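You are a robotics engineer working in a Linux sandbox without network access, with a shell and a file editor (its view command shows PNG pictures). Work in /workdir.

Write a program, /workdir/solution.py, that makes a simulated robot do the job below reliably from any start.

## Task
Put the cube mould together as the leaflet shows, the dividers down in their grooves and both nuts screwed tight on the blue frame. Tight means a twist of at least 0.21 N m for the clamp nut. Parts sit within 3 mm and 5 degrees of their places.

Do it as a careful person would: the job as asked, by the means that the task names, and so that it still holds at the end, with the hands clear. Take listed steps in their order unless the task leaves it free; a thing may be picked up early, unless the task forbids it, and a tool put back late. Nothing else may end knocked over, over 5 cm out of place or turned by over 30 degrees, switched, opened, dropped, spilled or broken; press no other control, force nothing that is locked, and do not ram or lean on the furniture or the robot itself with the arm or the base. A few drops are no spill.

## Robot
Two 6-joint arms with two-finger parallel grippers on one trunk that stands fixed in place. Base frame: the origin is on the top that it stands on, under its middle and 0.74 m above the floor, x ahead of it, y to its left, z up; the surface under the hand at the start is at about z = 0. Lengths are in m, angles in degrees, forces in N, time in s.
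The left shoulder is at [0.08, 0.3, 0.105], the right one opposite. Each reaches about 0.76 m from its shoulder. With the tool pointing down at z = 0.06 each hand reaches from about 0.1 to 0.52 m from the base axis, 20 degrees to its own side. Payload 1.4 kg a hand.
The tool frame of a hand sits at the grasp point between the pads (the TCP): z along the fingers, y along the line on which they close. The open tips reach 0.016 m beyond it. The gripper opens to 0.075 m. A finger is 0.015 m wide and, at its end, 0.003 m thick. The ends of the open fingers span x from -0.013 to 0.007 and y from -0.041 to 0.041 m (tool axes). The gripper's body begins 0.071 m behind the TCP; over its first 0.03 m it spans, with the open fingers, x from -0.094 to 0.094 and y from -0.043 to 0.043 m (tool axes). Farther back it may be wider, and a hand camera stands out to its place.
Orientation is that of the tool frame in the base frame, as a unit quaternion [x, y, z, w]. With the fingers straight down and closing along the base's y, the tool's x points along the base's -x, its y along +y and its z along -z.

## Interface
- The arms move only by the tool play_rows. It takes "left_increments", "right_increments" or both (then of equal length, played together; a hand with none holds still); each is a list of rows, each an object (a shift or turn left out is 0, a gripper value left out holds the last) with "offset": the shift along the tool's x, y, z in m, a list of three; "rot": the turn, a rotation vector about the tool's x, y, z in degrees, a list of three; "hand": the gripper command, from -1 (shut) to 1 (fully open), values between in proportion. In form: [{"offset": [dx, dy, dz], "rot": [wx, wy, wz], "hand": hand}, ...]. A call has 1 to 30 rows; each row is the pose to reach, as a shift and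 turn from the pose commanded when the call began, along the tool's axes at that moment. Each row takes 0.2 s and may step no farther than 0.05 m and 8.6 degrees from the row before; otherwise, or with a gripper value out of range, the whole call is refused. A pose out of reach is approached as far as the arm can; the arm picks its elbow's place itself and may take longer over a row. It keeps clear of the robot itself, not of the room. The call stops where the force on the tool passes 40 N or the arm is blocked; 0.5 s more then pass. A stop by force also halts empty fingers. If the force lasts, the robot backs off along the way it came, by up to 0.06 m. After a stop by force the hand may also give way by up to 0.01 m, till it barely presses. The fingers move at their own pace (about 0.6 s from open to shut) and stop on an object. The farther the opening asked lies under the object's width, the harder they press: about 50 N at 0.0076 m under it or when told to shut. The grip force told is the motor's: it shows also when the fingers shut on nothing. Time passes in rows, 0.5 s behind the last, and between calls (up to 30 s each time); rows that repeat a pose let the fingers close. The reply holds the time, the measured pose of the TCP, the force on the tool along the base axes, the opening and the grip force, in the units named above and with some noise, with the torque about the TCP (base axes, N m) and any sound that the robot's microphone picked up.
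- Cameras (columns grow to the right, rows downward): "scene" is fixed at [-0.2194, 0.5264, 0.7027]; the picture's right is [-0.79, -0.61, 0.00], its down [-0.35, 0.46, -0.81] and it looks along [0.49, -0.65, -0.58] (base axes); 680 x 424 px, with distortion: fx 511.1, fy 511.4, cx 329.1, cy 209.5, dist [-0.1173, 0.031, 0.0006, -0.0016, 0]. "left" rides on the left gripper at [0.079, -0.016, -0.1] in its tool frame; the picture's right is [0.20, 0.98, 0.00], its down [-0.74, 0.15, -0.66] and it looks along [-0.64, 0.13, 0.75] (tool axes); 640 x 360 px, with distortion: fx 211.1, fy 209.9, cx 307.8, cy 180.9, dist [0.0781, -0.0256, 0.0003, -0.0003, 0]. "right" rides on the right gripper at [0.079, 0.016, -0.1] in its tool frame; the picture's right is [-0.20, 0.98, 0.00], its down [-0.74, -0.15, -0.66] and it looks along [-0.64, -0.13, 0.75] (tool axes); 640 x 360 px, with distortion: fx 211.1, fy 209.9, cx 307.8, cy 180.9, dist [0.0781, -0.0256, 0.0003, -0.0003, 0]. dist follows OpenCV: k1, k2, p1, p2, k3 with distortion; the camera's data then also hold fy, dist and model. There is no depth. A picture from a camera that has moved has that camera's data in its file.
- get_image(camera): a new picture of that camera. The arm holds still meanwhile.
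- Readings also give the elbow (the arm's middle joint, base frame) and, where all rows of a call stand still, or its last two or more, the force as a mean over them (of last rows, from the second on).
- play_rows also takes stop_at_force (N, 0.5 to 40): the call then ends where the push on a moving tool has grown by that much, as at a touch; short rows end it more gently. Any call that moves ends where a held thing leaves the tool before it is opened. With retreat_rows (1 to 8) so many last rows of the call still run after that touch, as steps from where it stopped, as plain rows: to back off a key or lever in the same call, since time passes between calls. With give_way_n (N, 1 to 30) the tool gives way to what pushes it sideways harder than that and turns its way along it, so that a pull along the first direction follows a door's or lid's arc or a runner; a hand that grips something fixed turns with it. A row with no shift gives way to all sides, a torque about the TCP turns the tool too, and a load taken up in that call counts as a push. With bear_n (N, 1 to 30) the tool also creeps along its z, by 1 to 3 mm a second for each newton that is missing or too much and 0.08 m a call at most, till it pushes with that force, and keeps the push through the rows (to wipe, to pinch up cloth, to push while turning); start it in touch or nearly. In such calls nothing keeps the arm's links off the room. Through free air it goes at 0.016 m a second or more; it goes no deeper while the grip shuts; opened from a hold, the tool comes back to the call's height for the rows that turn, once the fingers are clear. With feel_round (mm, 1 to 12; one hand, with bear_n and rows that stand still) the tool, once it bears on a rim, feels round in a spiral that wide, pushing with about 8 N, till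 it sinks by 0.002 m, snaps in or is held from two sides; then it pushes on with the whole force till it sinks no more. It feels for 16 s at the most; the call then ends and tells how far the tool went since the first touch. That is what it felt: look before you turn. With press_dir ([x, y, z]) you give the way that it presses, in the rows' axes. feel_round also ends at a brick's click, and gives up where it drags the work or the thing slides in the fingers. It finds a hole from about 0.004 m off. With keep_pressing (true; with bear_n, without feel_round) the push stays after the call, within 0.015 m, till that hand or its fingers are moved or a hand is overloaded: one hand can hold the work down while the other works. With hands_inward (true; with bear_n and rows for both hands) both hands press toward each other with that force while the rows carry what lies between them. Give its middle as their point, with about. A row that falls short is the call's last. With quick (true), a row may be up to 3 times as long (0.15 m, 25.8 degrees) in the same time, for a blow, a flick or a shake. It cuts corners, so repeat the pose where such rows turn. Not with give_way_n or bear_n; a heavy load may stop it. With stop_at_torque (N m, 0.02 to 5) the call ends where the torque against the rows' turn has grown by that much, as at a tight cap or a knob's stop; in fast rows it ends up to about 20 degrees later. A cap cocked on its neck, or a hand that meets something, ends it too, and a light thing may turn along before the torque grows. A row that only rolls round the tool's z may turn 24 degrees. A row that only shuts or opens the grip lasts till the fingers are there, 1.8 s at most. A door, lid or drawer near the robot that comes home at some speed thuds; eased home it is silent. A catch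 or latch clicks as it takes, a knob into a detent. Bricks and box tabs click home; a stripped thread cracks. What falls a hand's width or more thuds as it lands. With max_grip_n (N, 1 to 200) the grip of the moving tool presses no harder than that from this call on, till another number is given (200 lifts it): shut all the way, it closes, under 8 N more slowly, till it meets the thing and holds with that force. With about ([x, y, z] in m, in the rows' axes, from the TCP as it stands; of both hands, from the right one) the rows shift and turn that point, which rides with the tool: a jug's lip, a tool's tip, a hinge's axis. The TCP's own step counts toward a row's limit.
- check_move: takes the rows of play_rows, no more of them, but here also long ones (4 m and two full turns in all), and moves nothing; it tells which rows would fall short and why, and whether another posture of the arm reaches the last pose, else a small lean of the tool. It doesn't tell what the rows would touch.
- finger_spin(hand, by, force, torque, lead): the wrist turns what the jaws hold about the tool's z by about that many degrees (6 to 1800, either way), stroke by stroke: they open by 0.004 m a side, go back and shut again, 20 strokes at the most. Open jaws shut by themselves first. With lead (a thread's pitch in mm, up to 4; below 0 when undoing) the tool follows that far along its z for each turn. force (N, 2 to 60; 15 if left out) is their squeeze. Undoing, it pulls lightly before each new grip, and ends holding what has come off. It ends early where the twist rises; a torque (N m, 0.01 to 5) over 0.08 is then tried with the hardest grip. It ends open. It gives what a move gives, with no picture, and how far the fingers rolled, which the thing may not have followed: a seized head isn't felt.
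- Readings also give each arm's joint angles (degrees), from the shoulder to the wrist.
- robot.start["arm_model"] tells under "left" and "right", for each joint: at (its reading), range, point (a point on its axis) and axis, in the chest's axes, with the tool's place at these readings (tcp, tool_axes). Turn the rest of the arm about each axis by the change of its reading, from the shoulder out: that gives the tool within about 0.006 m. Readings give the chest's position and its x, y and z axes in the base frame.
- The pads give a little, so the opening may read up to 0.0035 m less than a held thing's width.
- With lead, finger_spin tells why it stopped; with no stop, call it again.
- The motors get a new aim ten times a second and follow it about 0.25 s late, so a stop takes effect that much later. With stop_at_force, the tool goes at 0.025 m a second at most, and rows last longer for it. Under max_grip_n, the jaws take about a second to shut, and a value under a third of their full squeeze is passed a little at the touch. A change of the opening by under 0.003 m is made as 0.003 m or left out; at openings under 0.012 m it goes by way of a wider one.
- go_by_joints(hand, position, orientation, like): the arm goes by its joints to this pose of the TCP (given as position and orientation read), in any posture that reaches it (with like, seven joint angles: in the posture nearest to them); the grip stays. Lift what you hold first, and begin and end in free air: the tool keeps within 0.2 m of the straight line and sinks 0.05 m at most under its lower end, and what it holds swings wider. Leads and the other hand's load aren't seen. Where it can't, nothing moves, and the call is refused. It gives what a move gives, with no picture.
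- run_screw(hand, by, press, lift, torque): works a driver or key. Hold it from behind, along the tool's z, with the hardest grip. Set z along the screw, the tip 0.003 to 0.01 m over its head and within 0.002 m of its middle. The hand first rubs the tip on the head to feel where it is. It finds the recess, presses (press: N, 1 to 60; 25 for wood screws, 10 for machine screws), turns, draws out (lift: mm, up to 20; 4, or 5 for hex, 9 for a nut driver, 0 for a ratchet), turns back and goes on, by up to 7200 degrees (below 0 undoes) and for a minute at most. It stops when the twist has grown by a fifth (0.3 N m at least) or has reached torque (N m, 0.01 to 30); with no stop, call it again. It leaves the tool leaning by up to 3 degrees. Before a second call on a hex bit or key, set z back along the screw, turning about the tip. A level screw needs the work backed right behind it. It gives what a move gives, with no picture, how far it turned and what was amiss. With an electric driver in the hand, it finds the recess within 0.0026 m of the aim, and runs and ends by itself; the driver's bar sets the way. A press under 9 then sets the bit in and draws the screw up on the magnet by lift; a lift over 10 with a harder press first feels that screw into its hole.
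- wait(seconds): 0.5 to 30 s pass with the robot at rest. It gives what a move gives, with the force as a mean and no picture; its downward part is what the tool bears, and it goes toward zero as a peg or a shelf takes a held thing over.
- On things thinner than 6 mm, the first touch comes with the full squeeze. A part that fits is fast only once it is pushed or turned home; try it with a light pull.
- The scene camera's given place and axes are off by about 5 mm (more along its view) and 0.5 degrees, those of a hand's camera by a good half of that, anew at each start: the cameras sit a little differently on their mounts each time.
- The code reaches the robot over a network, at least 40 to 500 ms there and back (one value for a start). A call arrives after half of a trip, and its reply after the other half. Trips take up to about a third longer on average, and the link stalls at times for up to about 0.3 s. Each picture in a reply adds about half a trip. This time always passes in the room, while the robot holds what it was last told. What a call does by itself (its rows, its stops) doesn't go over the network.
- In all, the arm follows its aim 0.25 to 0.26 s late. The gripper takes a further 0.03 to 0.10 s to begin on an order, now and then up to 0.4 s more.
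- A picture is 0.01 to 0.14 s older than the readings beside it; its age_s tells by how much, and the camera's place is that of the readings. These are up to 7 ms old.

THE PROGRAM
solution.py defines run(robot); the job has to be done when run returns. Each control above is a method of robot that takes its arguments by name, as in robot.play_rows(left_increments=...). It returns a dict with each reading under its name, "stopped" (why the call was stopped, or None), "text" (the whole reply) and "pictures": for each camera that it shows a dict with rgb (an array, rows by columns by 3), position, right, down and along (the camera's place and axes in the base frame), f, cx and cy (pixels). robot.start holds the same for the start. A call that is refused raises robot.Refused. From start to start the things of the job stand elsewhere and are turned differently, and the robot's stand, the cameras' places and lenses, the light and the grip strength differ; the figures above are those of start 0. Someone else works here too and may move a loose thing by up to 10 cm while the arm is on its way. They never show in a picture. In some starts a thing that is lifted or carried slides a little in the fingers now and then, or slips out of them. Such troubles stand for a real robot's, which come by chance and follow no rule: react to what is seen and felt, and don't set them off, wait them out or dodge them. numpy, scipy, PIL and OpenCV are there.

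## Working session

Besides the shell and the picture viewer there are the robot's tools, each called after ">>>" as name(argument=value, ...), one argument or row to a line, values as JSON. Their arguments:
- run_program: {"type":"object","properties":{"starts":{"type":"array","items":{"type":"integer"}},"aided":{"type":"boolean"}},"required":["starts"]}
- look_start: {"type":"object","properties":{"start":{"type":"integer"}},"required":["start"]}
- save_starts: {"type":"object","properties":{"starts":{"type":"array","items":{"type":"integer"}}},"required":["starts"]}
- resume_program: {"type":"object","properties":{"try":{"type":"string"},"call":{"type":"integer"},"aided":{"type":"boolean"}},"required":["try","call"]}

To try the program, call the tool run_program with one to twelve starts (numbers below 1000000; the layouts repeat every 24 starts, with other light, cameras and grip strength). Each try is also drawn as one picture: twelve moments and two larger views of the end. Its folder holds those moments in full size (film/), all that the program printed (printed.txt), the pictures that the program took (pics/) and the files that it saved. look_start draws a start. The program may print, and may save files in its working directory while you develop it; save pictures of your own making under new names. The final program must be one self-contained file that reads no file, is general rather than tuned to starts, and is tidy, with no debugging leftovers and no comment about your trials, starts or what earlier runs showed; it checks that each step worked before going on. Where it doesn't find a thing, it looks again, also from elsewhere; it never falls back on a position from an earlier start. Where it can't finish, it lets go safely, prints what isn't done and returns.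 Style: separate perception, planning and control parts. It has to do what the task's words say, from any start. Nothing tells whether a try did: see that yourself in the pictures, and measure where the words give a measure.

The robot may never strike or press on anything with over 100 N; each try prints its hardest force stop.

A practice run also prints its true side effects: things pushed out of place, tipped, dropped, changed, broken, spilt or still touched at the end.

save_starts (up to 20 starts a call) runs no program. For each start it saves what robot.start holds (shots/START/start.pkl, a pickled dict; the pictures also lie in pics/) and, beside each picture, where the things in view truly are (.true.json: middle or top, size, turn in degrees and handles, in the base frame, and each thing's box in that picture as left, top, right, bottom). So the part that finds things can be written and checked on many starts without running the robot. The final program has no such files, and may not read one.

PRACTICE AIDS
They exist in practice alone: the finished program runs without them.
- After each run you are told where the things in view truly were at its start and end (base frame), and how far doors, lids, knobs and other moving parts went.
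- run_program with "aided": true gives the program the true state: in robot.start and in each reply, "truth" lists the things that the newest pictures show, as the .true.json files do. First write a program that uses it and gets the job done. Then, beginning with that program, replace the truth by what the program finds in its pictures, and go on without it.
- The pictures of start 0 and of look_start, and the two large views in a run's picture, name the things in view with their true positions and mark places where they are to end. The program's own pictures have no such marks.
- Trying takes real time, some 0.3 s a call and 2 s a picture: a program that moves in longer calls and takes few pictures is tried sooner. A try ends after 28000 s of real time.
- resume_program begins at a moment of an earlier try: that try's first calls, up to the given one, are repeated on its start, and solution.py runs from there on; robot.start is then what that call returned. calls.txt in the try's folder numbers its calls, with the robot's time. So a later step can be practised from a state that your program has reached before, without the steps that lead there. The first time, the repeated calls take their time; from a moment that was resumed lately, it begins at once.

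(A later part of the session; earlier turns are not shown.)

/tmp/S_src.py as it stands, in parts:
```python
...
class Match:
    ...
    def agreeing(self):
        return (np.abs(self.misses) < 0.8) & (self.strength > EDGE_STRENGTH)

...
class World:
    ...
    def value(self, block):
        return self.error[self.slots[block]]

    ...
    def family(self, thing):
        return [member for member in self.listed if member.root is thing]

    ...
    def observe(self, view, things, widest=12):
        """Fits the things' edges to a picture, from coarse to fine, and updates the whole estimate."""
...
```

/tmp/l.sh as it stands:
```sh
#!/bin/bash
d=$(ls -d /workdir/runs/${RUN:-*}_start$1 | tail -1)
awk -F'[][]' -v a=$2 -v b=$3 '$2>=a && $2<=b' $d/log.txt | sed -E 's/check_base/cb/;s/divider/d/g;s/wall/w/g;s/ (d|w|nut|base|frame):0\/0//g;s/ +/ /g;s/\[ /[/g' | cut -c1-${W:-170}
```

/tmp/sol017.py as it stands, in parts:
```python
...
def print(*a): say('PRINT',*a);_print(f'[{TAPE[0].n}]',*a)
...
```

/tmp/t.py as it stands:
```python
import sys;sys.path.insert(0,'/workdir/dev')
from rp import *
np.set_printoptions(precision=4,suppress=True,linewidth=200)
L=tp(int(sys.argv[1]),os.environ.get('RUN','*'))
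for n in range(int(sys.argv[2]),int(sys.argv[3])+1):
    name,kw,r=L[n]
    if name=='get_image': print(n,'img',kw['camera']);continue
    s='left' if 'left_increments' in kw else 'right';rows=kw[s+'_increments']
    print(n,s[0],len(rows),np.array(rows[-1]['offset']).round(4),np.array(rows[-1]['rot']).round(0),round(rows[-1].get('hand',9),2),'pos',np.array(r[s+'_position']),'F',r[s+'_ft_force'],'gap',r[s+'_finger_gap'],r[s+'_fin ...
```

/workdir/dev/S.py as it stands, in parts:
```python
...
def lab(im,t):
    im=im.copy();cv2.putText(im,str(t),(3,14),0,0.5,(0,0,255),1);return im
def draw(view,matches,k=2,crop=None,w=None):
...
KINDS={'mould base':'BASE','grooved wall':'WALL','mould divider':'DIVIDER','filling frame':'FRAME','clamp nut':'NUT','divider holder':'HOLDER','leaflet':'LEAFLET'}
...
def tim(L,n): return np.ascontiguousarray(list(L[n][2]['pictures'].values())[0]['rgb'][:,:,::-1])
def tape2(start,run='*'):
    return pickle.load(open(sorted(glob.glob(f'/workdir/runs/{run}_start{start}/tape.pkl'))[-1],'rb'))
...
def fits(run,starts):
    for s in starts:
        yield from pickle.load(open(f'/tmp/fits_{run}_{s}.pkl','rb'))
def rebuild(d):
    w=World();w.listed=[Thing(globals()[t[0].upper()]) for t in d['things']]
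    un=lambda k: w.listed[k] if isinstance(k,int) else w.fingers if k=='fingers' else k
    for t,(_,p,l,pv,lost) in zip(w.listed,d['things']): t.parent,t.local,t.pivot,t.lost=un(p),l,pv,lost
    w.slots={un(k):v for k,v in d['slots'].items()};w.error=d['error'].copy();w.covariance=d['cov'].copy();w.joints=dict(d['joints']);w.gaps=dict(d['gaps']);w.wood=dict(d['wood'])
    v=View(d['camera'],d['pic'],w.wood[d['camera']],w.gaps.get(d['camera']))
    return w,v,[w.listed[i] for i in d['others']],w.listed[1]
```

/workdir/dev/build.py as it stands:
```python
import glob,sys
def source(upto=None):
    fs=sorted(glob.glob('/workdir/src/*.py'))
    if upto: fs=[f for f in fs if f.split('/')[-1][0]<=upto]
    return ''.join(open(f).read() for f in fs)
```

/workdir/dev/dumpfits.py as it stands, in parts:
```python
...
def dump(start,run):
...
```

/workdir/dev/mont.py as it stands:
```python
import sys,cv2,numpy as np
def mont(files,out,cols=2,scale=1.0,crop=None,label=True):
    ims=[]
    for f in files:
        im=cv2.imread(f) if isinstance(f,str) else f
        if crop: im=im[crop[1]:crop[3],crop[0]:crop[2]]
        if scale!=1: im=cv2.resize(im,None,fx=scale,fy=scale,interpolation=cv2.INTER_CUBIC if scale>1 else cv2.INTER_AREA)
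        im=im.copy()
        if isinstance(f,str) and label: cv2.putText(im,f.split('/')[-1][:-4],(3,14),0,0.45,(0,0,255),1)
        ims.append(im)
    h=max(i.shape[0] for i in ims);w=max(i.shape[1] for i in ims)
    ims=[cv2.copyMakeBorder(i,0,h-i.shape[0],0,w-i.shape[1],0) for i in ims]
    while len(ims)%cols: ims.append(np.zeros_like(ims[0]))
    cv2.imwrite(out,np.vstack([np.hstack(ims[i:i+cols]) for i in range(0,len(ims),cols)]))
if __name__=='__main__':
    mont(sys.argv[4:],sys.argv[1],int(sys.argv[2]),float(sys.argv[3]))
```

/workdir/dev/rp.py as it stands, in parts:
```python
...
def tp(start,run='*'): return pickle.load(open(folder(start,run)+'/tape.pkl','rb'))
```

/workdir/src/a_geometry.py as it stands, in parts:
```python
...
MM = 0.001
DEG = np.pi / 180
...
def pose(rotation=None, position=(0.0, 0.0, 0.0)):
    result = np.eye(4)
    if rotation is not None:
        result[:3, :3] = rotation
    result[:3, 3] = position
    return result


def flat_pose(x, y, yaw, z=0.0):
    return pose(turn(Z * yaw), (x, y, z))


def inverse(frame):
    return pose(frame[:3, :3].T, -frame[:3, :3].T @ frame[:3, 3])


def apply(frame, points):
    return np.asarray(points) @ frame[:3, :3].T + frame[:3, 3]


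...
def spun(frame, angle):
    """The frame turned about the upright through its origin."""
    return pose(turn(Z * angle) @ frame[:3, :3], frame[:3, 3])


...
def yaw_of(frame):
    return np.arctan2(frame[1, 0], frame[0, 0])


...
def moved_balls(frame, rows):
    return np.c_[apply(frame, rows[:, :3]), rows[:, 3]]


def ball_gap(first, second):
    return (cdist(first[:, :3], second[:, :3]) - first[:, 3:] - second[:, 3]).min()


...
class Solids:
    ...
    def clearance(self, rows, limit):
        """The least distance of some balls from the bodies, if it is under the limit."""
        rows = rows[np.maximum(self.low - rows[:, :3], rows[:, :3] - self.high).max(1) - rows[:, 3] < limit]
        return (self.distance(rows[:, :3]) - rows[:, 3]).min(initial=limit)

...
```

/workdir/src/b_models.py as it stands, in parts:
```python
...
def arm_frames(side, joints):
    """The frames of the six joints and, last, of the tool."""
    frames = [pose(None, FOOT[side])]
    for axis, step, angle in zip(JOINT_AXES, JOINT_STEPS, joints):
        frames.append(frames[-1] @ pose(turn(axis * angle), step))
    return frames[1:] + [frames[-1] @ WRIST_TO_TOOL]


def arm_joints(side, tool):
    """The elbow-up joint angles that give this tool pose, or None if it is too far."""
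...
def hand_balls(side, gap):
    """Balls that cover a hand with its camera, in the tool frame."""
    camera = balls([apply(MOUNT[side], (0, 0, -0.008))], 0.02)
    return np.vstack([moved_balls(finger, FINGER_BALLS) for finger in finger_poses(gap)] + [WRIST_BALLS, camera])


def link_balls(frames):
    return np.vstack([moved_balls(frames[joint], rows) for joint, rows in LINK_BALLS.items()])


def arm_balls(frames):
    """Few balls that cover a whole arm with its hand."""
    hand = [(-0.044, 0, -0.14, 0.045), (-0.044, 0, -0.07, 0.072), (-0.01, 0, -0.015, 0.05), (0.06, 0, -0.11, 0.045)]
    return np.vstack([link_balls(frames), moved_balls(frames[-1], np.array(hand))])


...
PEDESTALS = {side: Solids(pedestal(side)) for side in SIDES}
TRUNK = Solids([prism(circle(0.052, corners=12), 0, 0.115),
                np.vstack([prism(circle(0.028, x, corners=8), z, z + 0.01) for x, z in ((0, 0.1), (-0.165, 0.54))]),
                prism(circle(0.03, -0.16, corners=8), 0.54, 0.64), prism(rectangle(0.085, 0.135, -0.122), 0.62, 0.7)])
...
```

```bash
cd /workdir; export OMP_NUM_THREADS=1; /tmp/l.sh 61 205 240; python3 /tmp/t.py 61 228 239; /tmp/l.sh 69 275 295;  python3 /tmp/t.py 69 286 294; python3 - <<'EOF'
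import sys;sys.path.insert(0,'/workdir/dev')
from rp import *
for s,ns in ((61,(235,238)),(69,(292,293)),(71,(383,))):
    L=tp(s)
    for n in ns:
        r=L[n][2];side='right' if s==61 else 'left';print(s,n,[l for l in r['text'].split('\n') if 'reach' in l or 'short' in l],r[side+'_joint angles'])
EOF
```

```text
[205] work_in True depth [1.78] miss [0.7 4.8 5.2 1.4 -0.2 0.4] F [0.5 0.7 -1. ]
[206] work_in True depth [2.53] miss [0.6 3.9 4.5 1.2 -0.3 0.5] F [0.8 0.3 -1. ]
[207] press_down miss [0.7 4.7 -0.4 1.4 -0.3 0.6] F [0.2 0.2 2.5]
[211] cb d:43/43 base:16/16 w:213/232 w:198/201 d:43/43 d:40/41 d:48/50 d:44/46 [0. -0.1 -0.8 0.7 -0.2 0.1]
[211] cb base:16/16 w:213/232 w:198/201 d:51/52 d:40/41 d:49/50 d:44/46 
[211] put_in d [0.2 -0.3 -0.1 -0.2 0. 0.7]
[211] take_up frame right lean 36 at [-2.43 33. 18.56] cost 3.6 -> base (0.000,0.000,0.062,0)
[213] spot right frame False False 
[213] PRINT Trouble: the frame is not where it was
[215] search ['frame']
[219] spot scene frame (0.655,-0.384,-0.000,13) 
[219] search []
[221] spot right frame (0.655,-0.382,-0.000,14) [-0.1 2.5 -0. 0. -0. 0.4]
[221] take_up frame right lean 36 at [-2.43 33. 18.56] cost 3.6 -> base (0.000,0.000,0.062,0)
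[223] spot right frame (0.660,-0.384,0.000,14) [5.1 -3.7 0. 0. 0. -0.1]
[230] take_up gap 0.0156 sag [14.7 -1.16 34.16] F [8.6 -1.3 -3.9] M [0.13 0.17 0.02]
[232] spot right base False False 
[232] search ['base']
[235] PRINT Trouble: the right arm was stopped: out of reach
[235] search ['base']
[238] PRINT Trouble: the right arm was stopped: out of reach
[238] search ['base']
228 r 2 [0.0006 0.0008 0.0011] [ 0.  0. -0.] 9 pos [ 0.64   -0.3454  0.0086] F [-0.8, 0.4, 2.0] gap 0.0399 0.1 
229 r 4 [0. 0. 0.] [0. 0. 0.] -1.0 pos [ 0.6404 -0.3454  0.0087] F [-3.0, -0.5, 0.6] gap 0.0156 58.7 
230 r 6 [-0.025  -0.0013 -0.0407] [-0. -0.  0.] 9 pos [ 0.6209 -0.344   0.01  ] F [8.6, -1.3, -3.9] gap 0.0156 59.1 
231 r 17 [ 0.1133  0.2581 -0.1879] [40. -5. 51.] 9 pos [ 0.3724 -0.1603  0.1383] F [-1.9, -1.4, -6.2] gap 0.0156 59.0 
232 img right
233 l 2 [-0.001   0.0004 -0.0007] [-0. -0. -0.] 9 pos [0.1109 0.4936 0.1846] F [-0.8, -0.2, -0.7] gap 0.0749 0.0 
234 r 3 [-0.0164  0.005  -0.0079] [-1. -3.  2.] 9 pos [ 0.3841 -0.1591  0.1599] F [0.1, -1.3, -3.7] gap 0.0156 59.3 
235 r 15 [-0.0772 -0.4185  0.015 ] [ 5. 32. 28.] 9 pos [ 0.2032 -0.4875  0.2084] F [-0.9, -0.7, -3.7] gap 0.0156 59.0 
236 l 2 [0.     0.0003 0.0004] [-0.  0.  0.] 9 pos [0.1109 0.4936 0.1846] F [0.5, -0.5, -0.1] gap 0.0749 0.1 
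237 r 1 [0. 0. 0.] [0. 0. 0.] 9 pos [ 0.2032 -0.4875  0.2083] F [0.2, 0.3, -4.1] gap 0.0156 58.9 
238 r 5 [ 0.0178 -0.0752 -0.0123] [-6.  1.  6.] 9 pos [ 0.1957 -0.4888  0.2114] F [2.1, -2.8, 0.0] gap 0.0156 59.1 
239 l 2 [0. 0. 0.] [0. 0. 0.] 9 pos [0.1109 0.4936 0.1846] F [-0.3, -0.4, 0.3] gap 0.0749 0.0 
[275] work_in True depth [3.65] miss [-0.1 -0.2 3.3 -0.2 0.3 0. ] F [-0.5 1.2 -3.5]
[276] work_in True depth [2.75] miss [0.2 -0.2 4.2 -0.4 0.2 -0. ] F [0.2 0.9 -2.5]
[277] work_in True depth [3.83] miss [0.6 -0.5 3.2 -0.4 0.2 -0. ] F [1. -0.1 -2.9]
[278] work_in True depth [2.66] miss [1.2 -0.5 4.3 -0.4 0.3 -0. ] F [0.9 -0.1 -0.8]
[279] press_down miss [1. -0.7 0.9 -0.4 0.3 -0. ] F [2. -0.7 7.7]
[283] cb frame:209/209 base:55/57 frame:209/209 d:1/1 d:48/48 d:33/33 [0.2 0.2 -0.2 1.6 0.6 0. ]
[283] cb base:57/57 frame:209/209 d:1/1 d:48/48 d:33/33 
[283] put_in frame [-0.2 0.2 -0.1 0.5 0.3 -0. ]
[283] take_up nut left lean 24 at [-2.74 0. 21.22] cost 2.3 -> base (0.120,0.000,0.082,0)
[286] spot left nut (0.121,0.237,0.000,0) [-6.7 2.3 0. 0. -0. -0. ]
[291] take_up gap 0.0288 sag [-0.01 0.08 1.67] F [-0.1 0. -2.7] M [-0.03 0.01 0.01]
[292] PRINT Trouble: the left arm was stopped: out of reach
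[293] PRINT Trouble: the left arm was stopped: out of reach
[294] PRINT Trouble: the left arm was stopped: out of reach
[295] PRINT Trouble: the left arm was stopped: out of reach
286 img left
287 l 2 [0.0049 0.0027 0.0077] [-0.  0. -0.] 9 pos [0.1229 0.2347 0.0553] F [0.3, -0.5, 1.0] gap 0.0519 0.0 
288 l 5 [-0.0127  0.0001  0.0298] [ 0. -0.  0.] 9 pos [0.1237 0.2347 0.0228] F [-0.7, -0.1, 0.4] gap 0.0519 0.1 
289 l 2 [-0.0016 -0.      0.0038] [ 0. -0.  0.] 9 pos [0.1241 0.234  0.0185] F [-0.4, 0.3, 0.6] gap 0.0519 0.1 
290 l 4 [0. 0. 0.] [0. 0. 0.] -1.0 pos [0.1234 0.2344 0.0181] F [1.2, 1.0, 0.7] gap 0.0288 53.9 
291 l 6 [ 0.0164  0.0002 -0.0391] [-0. -0. -0.] 9 pos [0.1232 0.2349 0.0584] F [-0.1, 0.0, -2.7] gap 0.0288 54.5 
292 l 30 [-0.021  -0.4043 -0.0926] [  66.    7. -164.] 9 pos [ 0.1926 -0.1616  0.1443] F [-0.1, 8.0, -4.5] gap 0.0288 53.8 
293 l 4 [-0.0308  0.0246 -0.0023] [-2.  2. 11.] 9 pos [ 0.1923 -0.1617  0.1447] F [-0.5, 2.1, -1.2] gap 0.0288 53.9 
294 l 4 [-0.0306  0.0244 -0.0019] [-2.  2. 11.] 9 pos [ 0.1923 -0.1617  0.1447] F [0.5, 2.8, -1.3] gap 0.0288 54.3 
61 235 ['right hand out of reach, approached as far as the arm can: row 12 (row 12: joint 4 at its end (1 is at the shoulder); short by 0.04 m and 4.0 degrees)'] [-53.4, -3.1, 0.0, 87.4, 87.5, 93.3, 16.6]
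61 238 ['right hand out of reach, approached as far as the arm can: row 1 (row 1: joint 4 at its end (1 is at the shoulder); short by 0.03 m and 4.0 degrees)'] [-56.0, -4.2, 0.0, 87.7, 87.6, 91.5, 14.7]
69 292 ['left hand out of reach, approached as far as the arm can: row 30 (row 30: the arm would meet the other arm; short by 0.005 m and 1.0 degrees)'] [85.9, 41.6, 0.0, 49.6, 82.0, 110.4, -93.8]
69 293 ['left hand out of reach, approached as far as the arm can: row 1 (row 1: the arm would meet the other arm; short by 0.016 m and 5.0 degrees)'] [85.9, 41.6, 0.0, 49.6, 81.9, 110.4, -93.8]
71 383 ["left hand out of reach, approached as far as the arm can: row 4 (row 4: the arm would meet the robot's body; short by 0.006 m and 1.0 degrees)"] [-67.7, -16.5, 0.0, 133.1, 60.9, 75.7, 7.9]
```

```bash
cd /workdir; export OMP_NUM_THREADS=1; cat > /tmp/a.py <<'EOF'
import sys;sys.path.insert(0,'/workdir/dev')
from S import *
np.set_printoptions(precision=3,suppress=True,linewidth=170)
def J(r,s): return arm_joints(s,pose(Rotation.from_quat(r[s+'_orientation']).as_matrix(),r[s+'_position']))
L=tape2(69);r=L[293][2];print(r['text'][:900])
fl,fr=arm_frames('left',J(r,'left')),arm_frames('right',J(r,'right'));print(J(r,'left')/DEG,J(r,'right')/DEG)
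A=np.vstack([moved_balls(fl[-1],hand_balls('left',.03)),link_balls(fl)]);B=arm_balls(fr)
G=cdist(A[:,:3],B[:,:3])-A[:,3:]-B[:,3];i,j=np.unravel_index(G.argmin(),G.shape);print(G.min(),A[i],apply(inverse(fl[-1]),A[i,:3]),j,B[j], PEDESTALS['right'].clearance(A,1))
L=tape2(61);print(L[230][2]['text'][:700]);print(L[229][2]['right_joint angles'],J(L[229][2],'right')/DEG,J(L[230][2],'right')/DEG)
L=tape2(71);r=L[383][2];fl=arm_frames('left',J(r,'left'));A=moved_balls(fl[-1],hand_balls('left',.075));print(J(r,'left')/DEG,ball_gap(A,link_balls(fl)[:6]),PEDESTALS['left'].clearance(A,1),TRUNK.clearance(np.vstack([A,link_balls(fl)]),1))
L=tape2(61);mont([lab(tim(L,n),n) for n in (213,221,223,232)],'/workdir/pics/m.png',2)
EOF
python3 /tmp/a.py
```

```text
clock: 535.6
left_position: [0.1923, -0.1617, 0.1447]
left_orientation: [0.982, 0.013, 0.18, 0.047]
left_ft_force: [-0.5, 2.1, -1.2]
left_moment: [0.01, -0.04, -0.03]
left_finger_gap: 0.0288
left_finger_force: 53.9
left_joint angles: [85.9, 41.6, 0.0, 49.6, 81.9, 110.4, -93.8]
left_elbow: [0.0742, 0.105, 0.3031]
left hand out of reach, approached as far as the arm can: row 1 (row 1: the arm would meet the other arm; short by 0.016 m and 5.0 degrees)
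right_position: [0.1114, -0.4929, 0.1838]
right_orientation: [0.61, 0.791, -0.028, 0.035]
right_ft_force: [0.6, -0.2, 0.3]
right_moment: [-0.02, 0.0, -0.06]
right_finger_gap: 0.0747
right_finger_force: 0.0
right_joint angles: [-75.0, -9.3, 0.0, 98.9, 85.2, 90.1, 0.2]
right_elbow: [0.054, -0.2778, 0.3659]
left joints allow a turn about the tool's z of: [20.0, 0.0]
chest position: [0.0001, 0.0002, 0.105]
chest axes: [[1.0, 0.0, 0.0], [0.0, 1.0,
[-85.908  41.521 -40.3    -8.133  20.359 -93.818] [-75.037  -9.303   8.941  -4.775  -0.113  -0.235]
0.010017498818409777 [ 0.096 -0.21   0.295  0.043] [-0.038  0.062 -0.17 ] 4 [ 0.056 -0.284  0.325  0.037] 0.04453885838249788
clock: 409.0
left_position: [0.1111, 0.4933, 0.1847]
left_orientation: [-0.61, 0.792, 0.025, 0.034]
left_ft_force: [-0.6, 0.9, 0.7]
left_moment: [-0.02, 0.04, 0.0]
left_finger_gap: 0.0749
left_finger_force: 0.0
left_joint angles: [-75.3, -8.9, 0.0, 98.4, 85.7, 89.9, -0.1]
left_elbow: [0.0552, 0.2801, 0.3659]
right_position: [0.6209, -0.344, 0.01]
right_orientation: [-0.136, 0.967, 0.069, 0.206]
right_ft_force: [8.6, -1.3, -3.9]
right_moment: [0.13, 0.17, 0.02]
right_finger_gap: 0.0156
right_finger_force: 59.1
right_joint angles: [-6.9, 68.6, 0.0, 24.5, 65.6, 76.5, -20.3]
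right_elbow: [0.3241, -0.332, 0.201]
right joints allow a turn about the tool's z of: [140.0, -100.0]
chest position: [-0.
[-6.8, 60.2, 0.0, 43.2, 47.5, 76.5, -20.3] [ -6.829  60.267 -46.948 -42.385  13.514  20.414] [ -6.927  68.349 -64.976 -24.707  13.515  20.381]
[ 67.685 -16.545  43.164 -29.156 -14.306   7.967] 0.02544424346656316 0.016240295271668776 0.1737230989410037
```

View /workdir/pics/m.png

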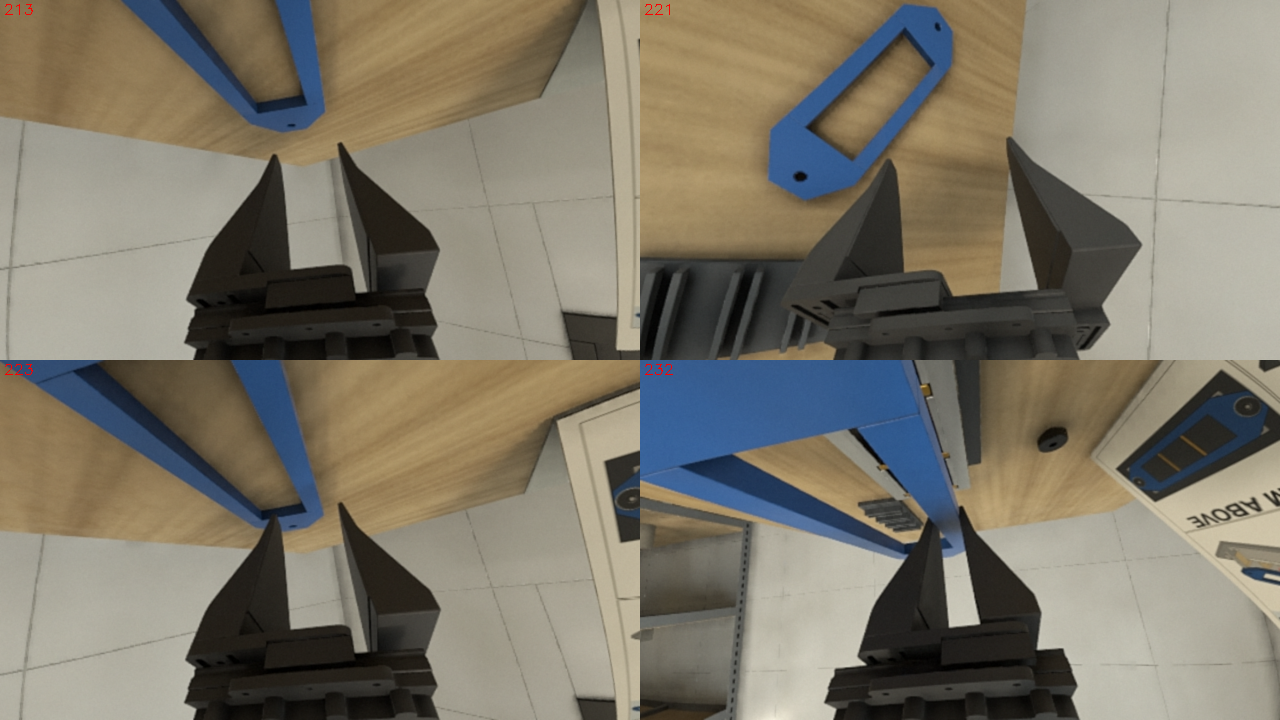

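```bash
cd /workdir; export OMP_NUM_THREADS=1; W=150 /tmp/l.sh 63 100 330 | grep -v "work_in True" | head -60; W=150 /tmp/l.sh 68 120 360 | grep -v "work_in True" | head -50
```

```text
[100] take_up w left lean 12 at [2.93 -0. 37.62] cost 0.7 -> base (0.000,-0.033,0.012,180)
[103] spot left w (0.038,0.100,-0.000,-172) [-3.4 -4.3 -0. 0. 0. -0.3]
[108] take_up gap 0.0158 sag [-1.17 -3.1 5.03] F [-0.5 -0.1 -5.6] M [-0.04 0.1 0.04]
[111] cb w:77/85 base:32/32 w:151/156 [-1.3 0. 3.4 0.1 0.2 -0.1]
[116] cb w:77/85 base:34/34 w:146/153 [-1.3 0. 3.6 0.1 0.4 -0.1]
[120] cb w:77/86 base:31/31 w:146/153 [-1.4 -0. 3.8 0.2 0.4 -0.1]
[122] press_down miss [0.7 0.8 -1.8 2. -0.8 -0.2] F [1.9 0. 3.3]
[126] cb w:137/164 base:35/35 w:141/148 w:137/164 [-0. -0.1 -0.6 0.1 -0.1 0. ]
[126] cb base:35/35 w:141/148 w:138/163 
[126] put_in w [0.1 0.2 -0.2 -0. 0. 0. ]
[126] take_up d right lean 6 at [-0. -2.98 47.69] cost 0.2 -> base (-0.028,0.000,0.012,0)
[129] spot right holder (0.240,-0.335,-0.000,91) [-2.5 -1.7 -0. 0. 0. -0.2]
[137] take_up gap 0.0056 sag [1.09 -0.42 3.03] F [0.2 -1. -2. ] M [-0.03 -0.01 0. ]
[139] cb d:62/68 base:87/87 w:221/225 w:202/207 [0.5 -0.1 2.6 0. 0.5 -0.4]
[143] cb d:65/66 base:76/76 w:224/227 w:198/210 [0.6 -0.2 2.9 0. 0. -0.4]
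[154] work_in False depth [-2.14 1.94] miss [-1.4 0.2 8.7 0.2 1.7 -0.2] F [0.7 -0.5 2.7]
[157] cb d:61/68 base:89/89 w:223/227 w:197/202 [0.4 -0.1 3.1 -0. 0.4 -0.5]
[160] cb d:61/68 base:105/105 w:225/234 w:199/203 [0.3 -0.1 2.5 0. 0.8 -0.6]
[168] cb d:50/53 base:87/87 w:221/225 w:186/189 [0.7 0. 0.6 0.2 -0.3 -0.4]
[174] press_down miss [-0.6 2. -1.3 0.9 0.3 0.1] F [1.5 0.4 3.5]
[178] cb d:48/49 base:87/87 w:226/230 w:186/191 d:48/49 [0. 0.1 -0.6 -0. 0.3 0.1]
[178] cb base:87/87 w:226/230 w:185/190 d:46/49 
[178] put_in d [-0.1 -0.4 -0.1 0.1 -0.1 -0. ]
[178] take_up d right lean 6 at [-0. -2.98 47.69] cost 0.3 -> base (0.028,0.000,0.012,0)
[180] spot right holder (0.239,-0.336,-0.000,91) [-0.6 0.4 0. 0. -0. -0.3]
[185] take_up gap 0.0056 sag [1.36 0.02 2.39] F [0. -0.2 -3. ] M [-0.02 -0.03 0. ]
[187] cb d:62/65 base:98/98 w:235/243 w:202/205 d:58/60 [2.5 0.3 5. -0. -3.3 -0.3]
[192] cb d:64/64 base:91/91 w:234/243 w:200/204 d:55/55 [2.9 0.3 5.2 0. -4.2 -0.3]
[201] cb d:49/53 base:109/109 w:231/239 w:185/191 d:60/61 [2.6 0.4 4. 0.2 -4.1 -0.5]
[206] press_down miss [-0.9 1.8 0.4 0.6 0.9 0.3] F [1.7 0.9 3. ]
[210] cb d:48/49 base:104/105 w:231/240 w:188/194 d:60/60 d:48/49 [0.1 -0.1 0.5 0.3 0.5 -0.2]
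[210] cb base:104/105 w:231/240 w:188/194 d:60/60 d:49/50 
[210] put_in d [-0. -0. 0. -0.2 -0.1 -0.4]
[210] take_up d right lean 0 at [-0. -3. 48.] cost 0.3 -> base (-0.084,0.000,0.012,0)
[212] spot right holder (0.239,-0.336,-0.000,91) [-0.3 0.2 -0. 0. -0. 0. ]
[218] take_up gap 0.0056 sag [-0.22 -0.02 2.62] F [0.3 -0.5 -2.7] M [-0.01 -0.02 -0.02]
[220] cb d:64/67 base:78/78 w:231/231 w:199/204 d:61/62 d:61/61 [2.6 0.3 -0.6 -0.1 -0.3 -0. ]
[223] cb d:61/65 base:56/56 w:212/217 w:201/206 d:60/60 d:61/61 [2.5 0.2 0.4 -0.1 -0.7 -0.1]
[231] cb d:50/54 base:71/71 w:214/223 w:195/202 d:60/64 d:61/62 [2.7 0.5 -1.9 0.2 0.1 -0.1]
[238] press_down miss [-0.5 0.8 1. 0.3 0.6 -0. ] F [0.9 0.1 4.3]
[242] cb d:47/48 base:69/70 w:224/230 w:206/213 d:60/63 d:47/48 d:61/62 [0.1 -0.1 1.7 -0.2 0.5 -0.3]
[242] cb base:69/70 w:225/230 w:208/215 d:61/63 d:48/49 d:62/62 
[242] put_in d [0.1 -0. 0.1 -0.1 -0.1 -0.5]
[242] take_up d right lean 18 at [-0. -2.85 47.07] cost 1.1 -> base (0.084,0.000,0.012,0)
[244] spot right holder (0.241,-0.337,-0.000,91) [-1.4 -2.1 -0. 0. -0. 0.3]
[249] take_up gap 0.0056 sag [1.74 -1.3 3.85] F [0.5 0.3 -2.6] M [-0.06 -0.04 -0.02]
[251] cb d:55/74 base:66/67 w:232/235 w:190/204 d:61/62 d:42/46 d:59/59 [0.2 -0.4 4. -0.3 0.2 -0.3]
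[256] cb d:56/72 base:56/56 w:224/236 w:172/195 d:46/47 d:38/46 d:49/49 [-0.2 -0.5 5.4 -0.2 0.2 -0.4]
[265] work_in False depth [-2.13 2.97] miss [-3. 2.3 8.1 1.2 1.7 -0.3] F [0.8 2.6 1.7]
[268] cb d:57/72 base:77/77 w:241/246 w:184/196 d:58/59 d:41/45 d:58/58 [-0.4 -0.5 6.1 -0.1 0.3 -0.5]
[272] cb d:59/74 base:58/58 w:222/233 w:166/190 d:48/48 d:42/46 d:51/51 [1.1 -0.6 8.4 -0.3 0.4 -0.4]
[281] work_in False depth [-3.84 1.37] miss [-1.6 3.1 9.7 1.3 1.6 -0.4] F [0. 0.5 1.5]
[284] cb d:59/74 base:74/74 w:238/241 w:181/194 d:60/60 d:37/45 d:58/58 [1.1 -0.7 11.4 -0.1 -0.6 -0.6]
[288] cb d:59/74 base:62/62 w:221/233 w:177/193 d:49/51 d:44/46 d:47/47 [1.2 -0.7 11.3 -0.2 -0.7 -0.6]
[298] cb d:52/69 base:88/88 w:229/234 w:183/198 d:56/57 d:43/46 d:54/54 [0.6 -0.9 8.4 -0.2 -0.5 -0.2]
[302] work_in False depth [-2.18] miss [-1. -0.9 9.2 -0.4 1.4 -0.2] F [-0.9 -0.5 1.6]
[305] cb d:58/74 base:68/68 w:233/239 w:183/199 d:60/60 d:42/46 d:58/59 [0.8 -1. 12.1 -0.1 -0.2 -0.4]
[309] cb d:60/74 base:59/59 w:225/233 w:178/194 d:52/53 d:44/46 d:49/49 [0.7 -1. 12.2 -0.2 -0.3 -0.4]
[317] cb d:56/69 base:86/86 w:230/238 w:183/199 d:56/57 d:37/46 d:57/57 [0.3 -1.1 9.2 -0.2 -0. 0. ]
[321] work_in False depth [-2.65] miss [-2. -0.7 9.7 -0.2 1.7 0.1] F [-0.3 -0.2 1.3]
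[120] press_down miss [-0.8 0.3 0.2 -0.1 0.6 -0.1] F [0.9 -4.8 3.7]
[124] cb w:166/168 base:33/33 w:166/168 w:151/151 [-0. -0.1 0.3 0.3 0.2 0.1]
[124] cb base:33/33 w:166/169 w:152/152 
[124] put_in w [-0.1 -0.2 0.1 0.1 0.1 0.1]
[124] take_up d right lean 6 at [-0. -2.98 47.69] cost 0.1 -> base (0.028,0.000,0.012,0)
[127] spot right holder (0.243,-0.313,0.000,83) [-2. -5.4 -0. 0. 0. -0.3]
[133] take_up gap 0.0055 sag [1.01 0.59 3.29] F [0.3 0.6 -1.7] M [-0.04 -0.02 -0.02]
[135] cb d:64/67 base:98/98 w:232/241 w:200/211 [-0.7 -0.2 3.5 -0.2 0.6 -0.4]
[139] cb d:60/65 base:89/89 w:231/240 w:193/208 [-1.2 -0.2 4.7 -0.4 0.8 -0.7]
[149] work_in False depth [-1.56 2.75] miss [-1.2 1.4 7.8 0.4 1.4 -0.4] F [-0.4 0.5 3.2]
[152] cb d:62/66 base:101/101 w:232/241 w:194/202 [-1.7 -0.3 4.9 -0.5 1.4 -0.8]
[157] cb d:61/65 base:114/114 w:236/241 w:200/203 [-1.3 -0.2 4.4 -0.5 1.1 -0.8]
[165] cb d:50/53 base:98/100 w:225/236 w:189/195 [-0.5 0. 2.7 -0.5 -0.7 -0.8]
[171] press_down miss [-0.9 3.3 -3.4 1. 0.3 -0. ] F [1.7 0.7 2.6]
[175] cb d:39/39 base:100/102 w:232/238 w:183/190 d:39/39 [-0. -0. -2.1 -1. -0.4 -0.5]
[175] cb base:98/102 w:232/238 w:183/190 d:50/53 
[175] put_in d [0.3 -0.3 -0.1 0.2 0. -0.6]
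[175] take_up d right lean 6 at [-0. -2.98 47.69] cost 0.2 -> base (-0.084,0.000,0.012,0)
[177] spot right holder (0.243,-0.314,0.000,83) [-1. 1.1 0. 0. 0. -0. ]
[183] take_up gap 0.0055 sag [1.4 -0.29 2.45] F [0.9 0.6 -1.9] M [0. -0.02 -0.01]
[185] cb d:55/64 base:59/60 w:206/207 w:210/212 d:56/61 [-1.3 -0.2 5.1 0. -0.6 -0.4]
[190] cb d:51/65 base:54/56 w:213/221 w:204/211 d:61/62 [-1.6 -0.2 5.8 -0.1 -0.4 -0.6]
[200] work_in False depth [-0.57 4.34] miss [-1.2 0.6 6.6 1. 0.8 -0.1] F [-3. -0.3 2.9]
[203] cb d:55/65 base:64/65 w:209/214 w:205/208 d:60/62 [-1.9 -0.1 6.4 -0.1 -0.3 -0.8]
[207] cb d:55/64 base:82/83 w:215/219 w:203/206 d:60/62 [-1.5 0. 5.1 -0.1 -0.2 -0.9]
[213] cb d:57/61 base:67/69 w:220/226 w:202/203 d:60/62 [-1. 0.2 3.1 -0.1 -0.1 -0.8]
[217] work_in False depth [-2.8] miss [-0.6 -1.1 9.8 -0.4 1. -0.3] F [0.2 0. 6.8]
[219] cb d:56/65 base:65/69 w:212/216 w:205/209 d:60/62 [-1. 0.2 3.7 -0.1 -0.2 -1. ]
[222] cb d:52/65 base:53/55 w:204/211 w:204/212 d:57/57 [-1. 0.2 3.8 -0.2 -0.2 -1.1]
[231] work_in False depth [-1.58 2.97] miss [-0.8 0.4 7.8 0.6 0.7 -0.3] F [-0.7 0. 5.6]
[234] cb d:55/65 base:65/66 w:207/208 w:201/208 d:58/61 [-1.4 0.2 4.6 -0.1 -0.1 -1.1]
[238] cb d:58/66 base:80/81 w:216/217 w:204/205 d:60/62 [-0.9 0.3 3.2 -0.1 0.2 -1.1]
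[246] cb d:59/63 base:64/67 w:213/218 w:203/208 d:61/61 [-0.6 0.4 1.7 -0.2 -0.3 -1. ]
[250] work_in False depth [-2.79] miss [-1.3 -0.9 9.8 0.1 1. -0.2] F [0.6 0. 6.7]
[253] cb d:58/67 base:61/63 w:208/208 w:207/209 d:60/62 [-0.6 0.3 2.5 -0.1 -0.1 -1. ]
[255] cb d:15/64 [-2.6 0.6 8.3 0. 0.5 -0.9]
[255] PRINT Trouble: the d does not lie in the hand as it did
[258] cb d:63/66 base:91/91 w:225/229 w:199/202 d:58/60 [-1. 0.4 2.3 -0.1 0.8 -1. ]
[263] cb d:65/68 base:73/73 w:217/225 w:199/207 d:55/56 [-1.7 0.3 2.2 -0.1 2.1 -0.9]
[269] cb d:50/53 base:84/84 w:220/226 w:187/191 d:59/61 [-0.8 0.4 0.2 -0.2 0.9 -0.7]
[274] press_down miss [-0.6 2.9 -0.6 0.8 0.6 -0.1] F [0.4 0.9 2.1]
[278] cb d:38/38 base:83/83 w:220/227 w:187/191 d:38/38 d:60/62 [0. -0. -1.7 -0.8 -0.1 -0.6]
[278] cb base:83/83 w:220/227 w:187/191 d:48/52 d:61/62 
[278] put_in d [-0. -0.2 -0.1 -0. -0. -0.7]
[278] take_up d right lean 6 at [-0. -2.98 47.69] cost 0.2 -> base (-0.084,0.000,0.012,0)
[280] spot right holder (0.243,-0.315,0.000,84) [-0.5 -1.1 0.1 0. 0. 0. ]
[287] take_up gap 0.0055 sag [0.77 -0.26 1.71] F [-0.4 0.4 -2.1] M [0. -0.03 0.02]
[289] cb d:57/68 base:55/56 w:202/204 w:208/211 d:59/63 d:61/62 [0.3 0. 4. -0.1 -1.1 -0.4]
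[292] cb d:54/68 base:48/50 w:202/211 w:204/211 d:59/60 d:57/57 [0. -0.1 4.8 -0.3 -1. -0.5]
[301] work_in False depth [-0.29 4.32] miss [-0.8 0.7 6.5 0.7 0.5 -0.1] F [-0.4 -0.2 3.5]
```

```bash
cd /workdir; export OMP_NUM_THREADS=1; rm /tmp/fits_017_*; (python3 dev/dumpfits.py 018 63 60 62 64 61 > /tmp/d1.txt 2>&1 & python3 dev/dumpfits.py 018 68 65 66 70 69 > /tmp/d2.txt 2>&1; wait); cat /tmp/d1.txt /tmp/d2.txt | tr '\n' ' '
```

```text
63 55 60 78 62 76 64 68 61 39 68 175 65 95 66 68 70 68 69 46 
```

```bash
cd /workdir; export OMP_NUM_THREADS=1; cat >> dev/S.py <<'EOF'
def true_pose(d,w,t):
    """the true pose of a thing in the estimate's frame (by way of the base), or None"""
    T=d['truth'] or [];b=next((u for u in T if u['name']=='mould base'),None)
    if b is None: return None
    B=w.pose(w.listed[1]);Bt=flat_pose(*b['centre'][:2],b['yaw']*DEG)
    if np.cos(yaw_of(B)-yaw_of(Bt))<0: Bt=spun(Bt,np.pi)
    c=apply(w.pose(t),t.shape.solids.centre)
    C=[(apply(B@inverse(Bt),u['centre']),u) for u in T if KINDS[u['name']].lower()==t.shape.name]
    return min(C,key=lambda e:np.linalg.norm(e[0]-c)) if C else None
EOF
cat > /tmp/a.py <<'EOF'
import sys;sys.path.insert(0,'/workdir/dev')
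from S import *
np.set_printoptions(precision=1,suppress=True,linewidth=170)
D=[d for d in fits('018',[63,68,60,62,64,65,66,70,69,61]) if d['others'] and d['things'][d['others'][0]][0]=='divider']
pickle.dump(D,open('/tmp/divfits.pkl','wb'))
ims=[]
for d in D:
    if d['caller']!='check_load' or d['start'] not in (63,60): continue
    w,v,o,b=rebuild(d);t=o[0];T=w.pose(v.camera)[:3,:3]
    def err():
        c,u=true_pose(d,w,t);return (apply(w.pose(t),t.shape.solids.centre)-c)@T/MM
    M=w.observe(v,w.family(b),12);e0=err()
    w,v,o,b=rebuild(d);t=o[0]
    M=w.observe(v,o+w.family(b),22);e1=err()
    print(d['start'],d['n'],d['caller2'][:5],e0,e1,f'{M[0].agreeing.sum()}/{len(M[0].edges)}',w.value((v.camera,'fringe'))[3].round(2),(np.sqrt(np.diag(w.covariance))[w.slots[t]]*1000)[:3])
    if (d['start'],d['n']) in [(63,139),(63,187),(63,251),(63,284),(63,309),(63,326)]: ims.append(lab(draw(v,M[:1],4,(100,130)),d['n']))
print([u for u in d['truth'] if u['name']=='mould divider'][0])
mont(ims,'/workdir/pics/m.png',3)
EOF
python3 /tmp/a.py
```

```text
63 139 put_i [-1.8  0.1  0.9] [-1.1  0.   3.5] 62/68 -0.01 [0.6 0.2 1.1]
63 143 lead_ [-1.  -0.3  3.2] [-1.  -0.4  3.6] 65/66 -0.01 [0.5 0.2 1. ]
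63 157 put_i [-1.6  0.2  3.8] [-1.7  0.2  4. ] 61/68 -0.01 [0.5 0.2 1.1]
63 160 lead_ [-1.   0.2  4. ] [-0.9  0.2  3.4] 61/68 -0.02 [0.5 0.2 0.9]
63 168 push_ [-1.8  0.5  3.7] [-1.8  0.5  1.8] 50/53 -0.02 [0.5 0.2 1. ]
63 187 put_i [-1.9  0.1 -5.1] [-0.7  0.4 -0.2] 62/65 -0.02 [0.5 0.2 1.1]
63 192 lead_ [-0.2  0.5  0.2] [-0.1  0.5  0.4] 64/64 -0.03 [0.4 0.2 1. ]
63 201 push_ [0.  0.7 0.1] [-0.3  0.7 -1. ] 49/53 -0.03 [0.5 0.2 1. ]
63 220 put_i [-2.8  0.1  0.4] [-0.3  0.4 -0.2] 64/67 -0.05 [0.5 0.2 1. ]
63 223 lead_ [-0.3 -0.2 -0.1] [-0.6 -0.3  1.2] 61/65 -0.06 [0.4 0.2 1. ]
63 231 push_ [-0.7  0.1  0.4] [-0.3  0.2 -1.6] 50/54 -0.08 [0.4 0.2 0.9]
63 251 put_i [-1.6 -0.6  0.6] [-1.3 -1.   4.6] 55/74 -0.08 [0.6 0.3 1.2]
63 256 lead_ [-1.5 -0.9  4.6] [-1.8 -1.   5.8] 56/72 -0.07 [0.5 0.2 1. ]
63 268 put_i [-2.  -1.1  5.7] [-2.2 -1.2  6.3] 57/72 -0.07 [0.5 0.3 1.1]
63 272 lead_ [-3.5 -0.3  3. ] [-1.9 -0.2  5.1] 59/74 -0.06 [0.4 0.3 0.9]
63 284 put_i [-1.6 -0.7  5.3] [-2.  -0.9  8.3] 59/74 -0.06 [0.5 0.3 1.1]
63 288 lead_ [-2.7 -1.4  8. ] [-2.6 -1.4  7.7] 59/74 -0.05 [0.4 0.3 1. ]
63 298 push_ [-1.9 -1.   8.3] [-2.4 -1.1  5.2] 52/69 -0.04 [0.5 0.3 1. ]
63 305 put_i [-3.2 -1.3  4.9] [-2.8 -1.4  8.6] 58/74 -0.04 [0.5 0.3 1.2]
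63 309 lead_ [-2.3 -1.1  8.7] [-2.3 -1.   8.6] 60/74 -0.03 [0.5 0.3 1. ]
63 317 push_ [-2.7 -0.6  9.2] [-3.1 -0.6  6. ] 56/69 -0.03 [0.5 0.3 1.1]
63 324 put_i [-3.4 -1.5  6.4] [-3.  -1.5  8.5] 56/72 -0.03 [0.6 0.3 1.2]
63 326 set_d [-4.2 -0.3  8.5] [-3.3 -0.3  9.5] 2/74 -0.03 [2.  0.4 3. ]
63 329 set_d [-2.7  0.   8.8] [-18.2   0.5  27. ] 25/56 -0.03 [1.2 0.4 2.4]
63 332 set_d [-18.6   0.8  27.2] [-19.    1.1  32.6] 3/59 -0.03 [3.2 0.4 2.8]
63 335 set_d [-18.8   0.7  32.9] [-18.    0.7  31.9] 3/59 -0.03 [4.4 0.5 3.3]
63 338 set_d [-17.6   1.4  31.8] [ 1.3  1.3 29.3] 30/83 -0.03 [1.2 0.5 2.4]
63 341 set_d [ 0.9  1.2 29.5] [ 3.1  1.1 28.6] 22/83 -0.03 [1.6 0.5 2.5]
63 344 set_d [ 3.   0.  28.7] [ 2.5  0.  27.8] 5/82 -0.03 [3.2 0.5 2.9]
63 347 set_d [ 2.5  0.7 27.8] [ 1.9  0.6 27.6] 5/82 -0.03 [4.2 0.6 3.2]
63 350 set_d [ 2.   0.3 26.7] [-17.8   0.7  32.5] 27/60 -0.03 [1.8 0.6 3.4]
60 128 put_i [-0.5 -0.1  1. ] [-1.5 -0.   1.3] 60/66 0.0 [0.6 0.2 1.1]
60 131 lead_ [-1.4  0.1  0.5] [-1.3  0.2  0.1] 50/68 0.0 [0.6 0.2 1.1]
60 138 push_ [-0.9  0.5  0.4] [-0.6  0.6 -0.3] 46/51 0.0 [0.5 0.2 1.1]
60 155 put_i [-1.2  0.3  1. ] [-1.8  0.3  2.2] 56/66 -0.02 [0.6 0.2 1.2]
60 159 lead_ [-1.7 -0.3  2. ] [-1.1 -0.1  0.4] 63/68 -0.02 [0.5 0.2 1. ]
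60 167 push_ [-0.6 -0.2  0.5] [-0.3  0.  -1.9] 52/55 -0.02 [0.5 0.2 1. ]
60 188 put_i [-2.3 -0.3  0.8] [-1.1 -0.2  0.7] 65/69 -0.06 [0.6 0.2 1.1]
60 191 lead_ [-0.9  0.1  0.6] [-0.5  0.3 -0.3] 63/70 -0.06 [0.5 0.2 0.9]
60 198 push_ [-1.2  0.4  0.3] [-0.9  0.5 -0.2] 51/53 -0.07 [0.5 0.2 1. ]
60 223 put_i [ 1.4  0.3 -0.9] [-1.6  0.2  2.4] 61/63 -0.08 [0.6 0.2 1.1]
60 226 lead_ [-2.3 -0.4  2.2] [-2.1 -0.2  1.6] 57/64 -0.07 [0.5 0.2 1. ]
60 238 push_ [-1.4 -0.1  1.5] [-1.7 -0.1  0.7] 44/48 -0.08 [0.5 0.2 1.1]
60 258 put_i [-0.7  0.5  0.4] [-1.3  0.7 -0.4] 60/67 -0.08 [0.6 0.2 1.1]
60 260 lead_ [-1.3  0.8  0.2] [-0.9  1.  -0.7] 59/68 -0.08 [0.5 0.2 1. ]
60 267 push_ [-1.2  0.1 -1.8] [-1.1  0.2 -1.8] 45/51 -0.09 [0.5 0.2 1. ]
{'name': 'mould divider', 'centre': [0.28, -0.109, 0.037], 'size': [0.006, 0.057, 0.05], 'yaw': -48.0, 'tilt': 0, 'foot_top_z': [0.012, 0.062]}
```

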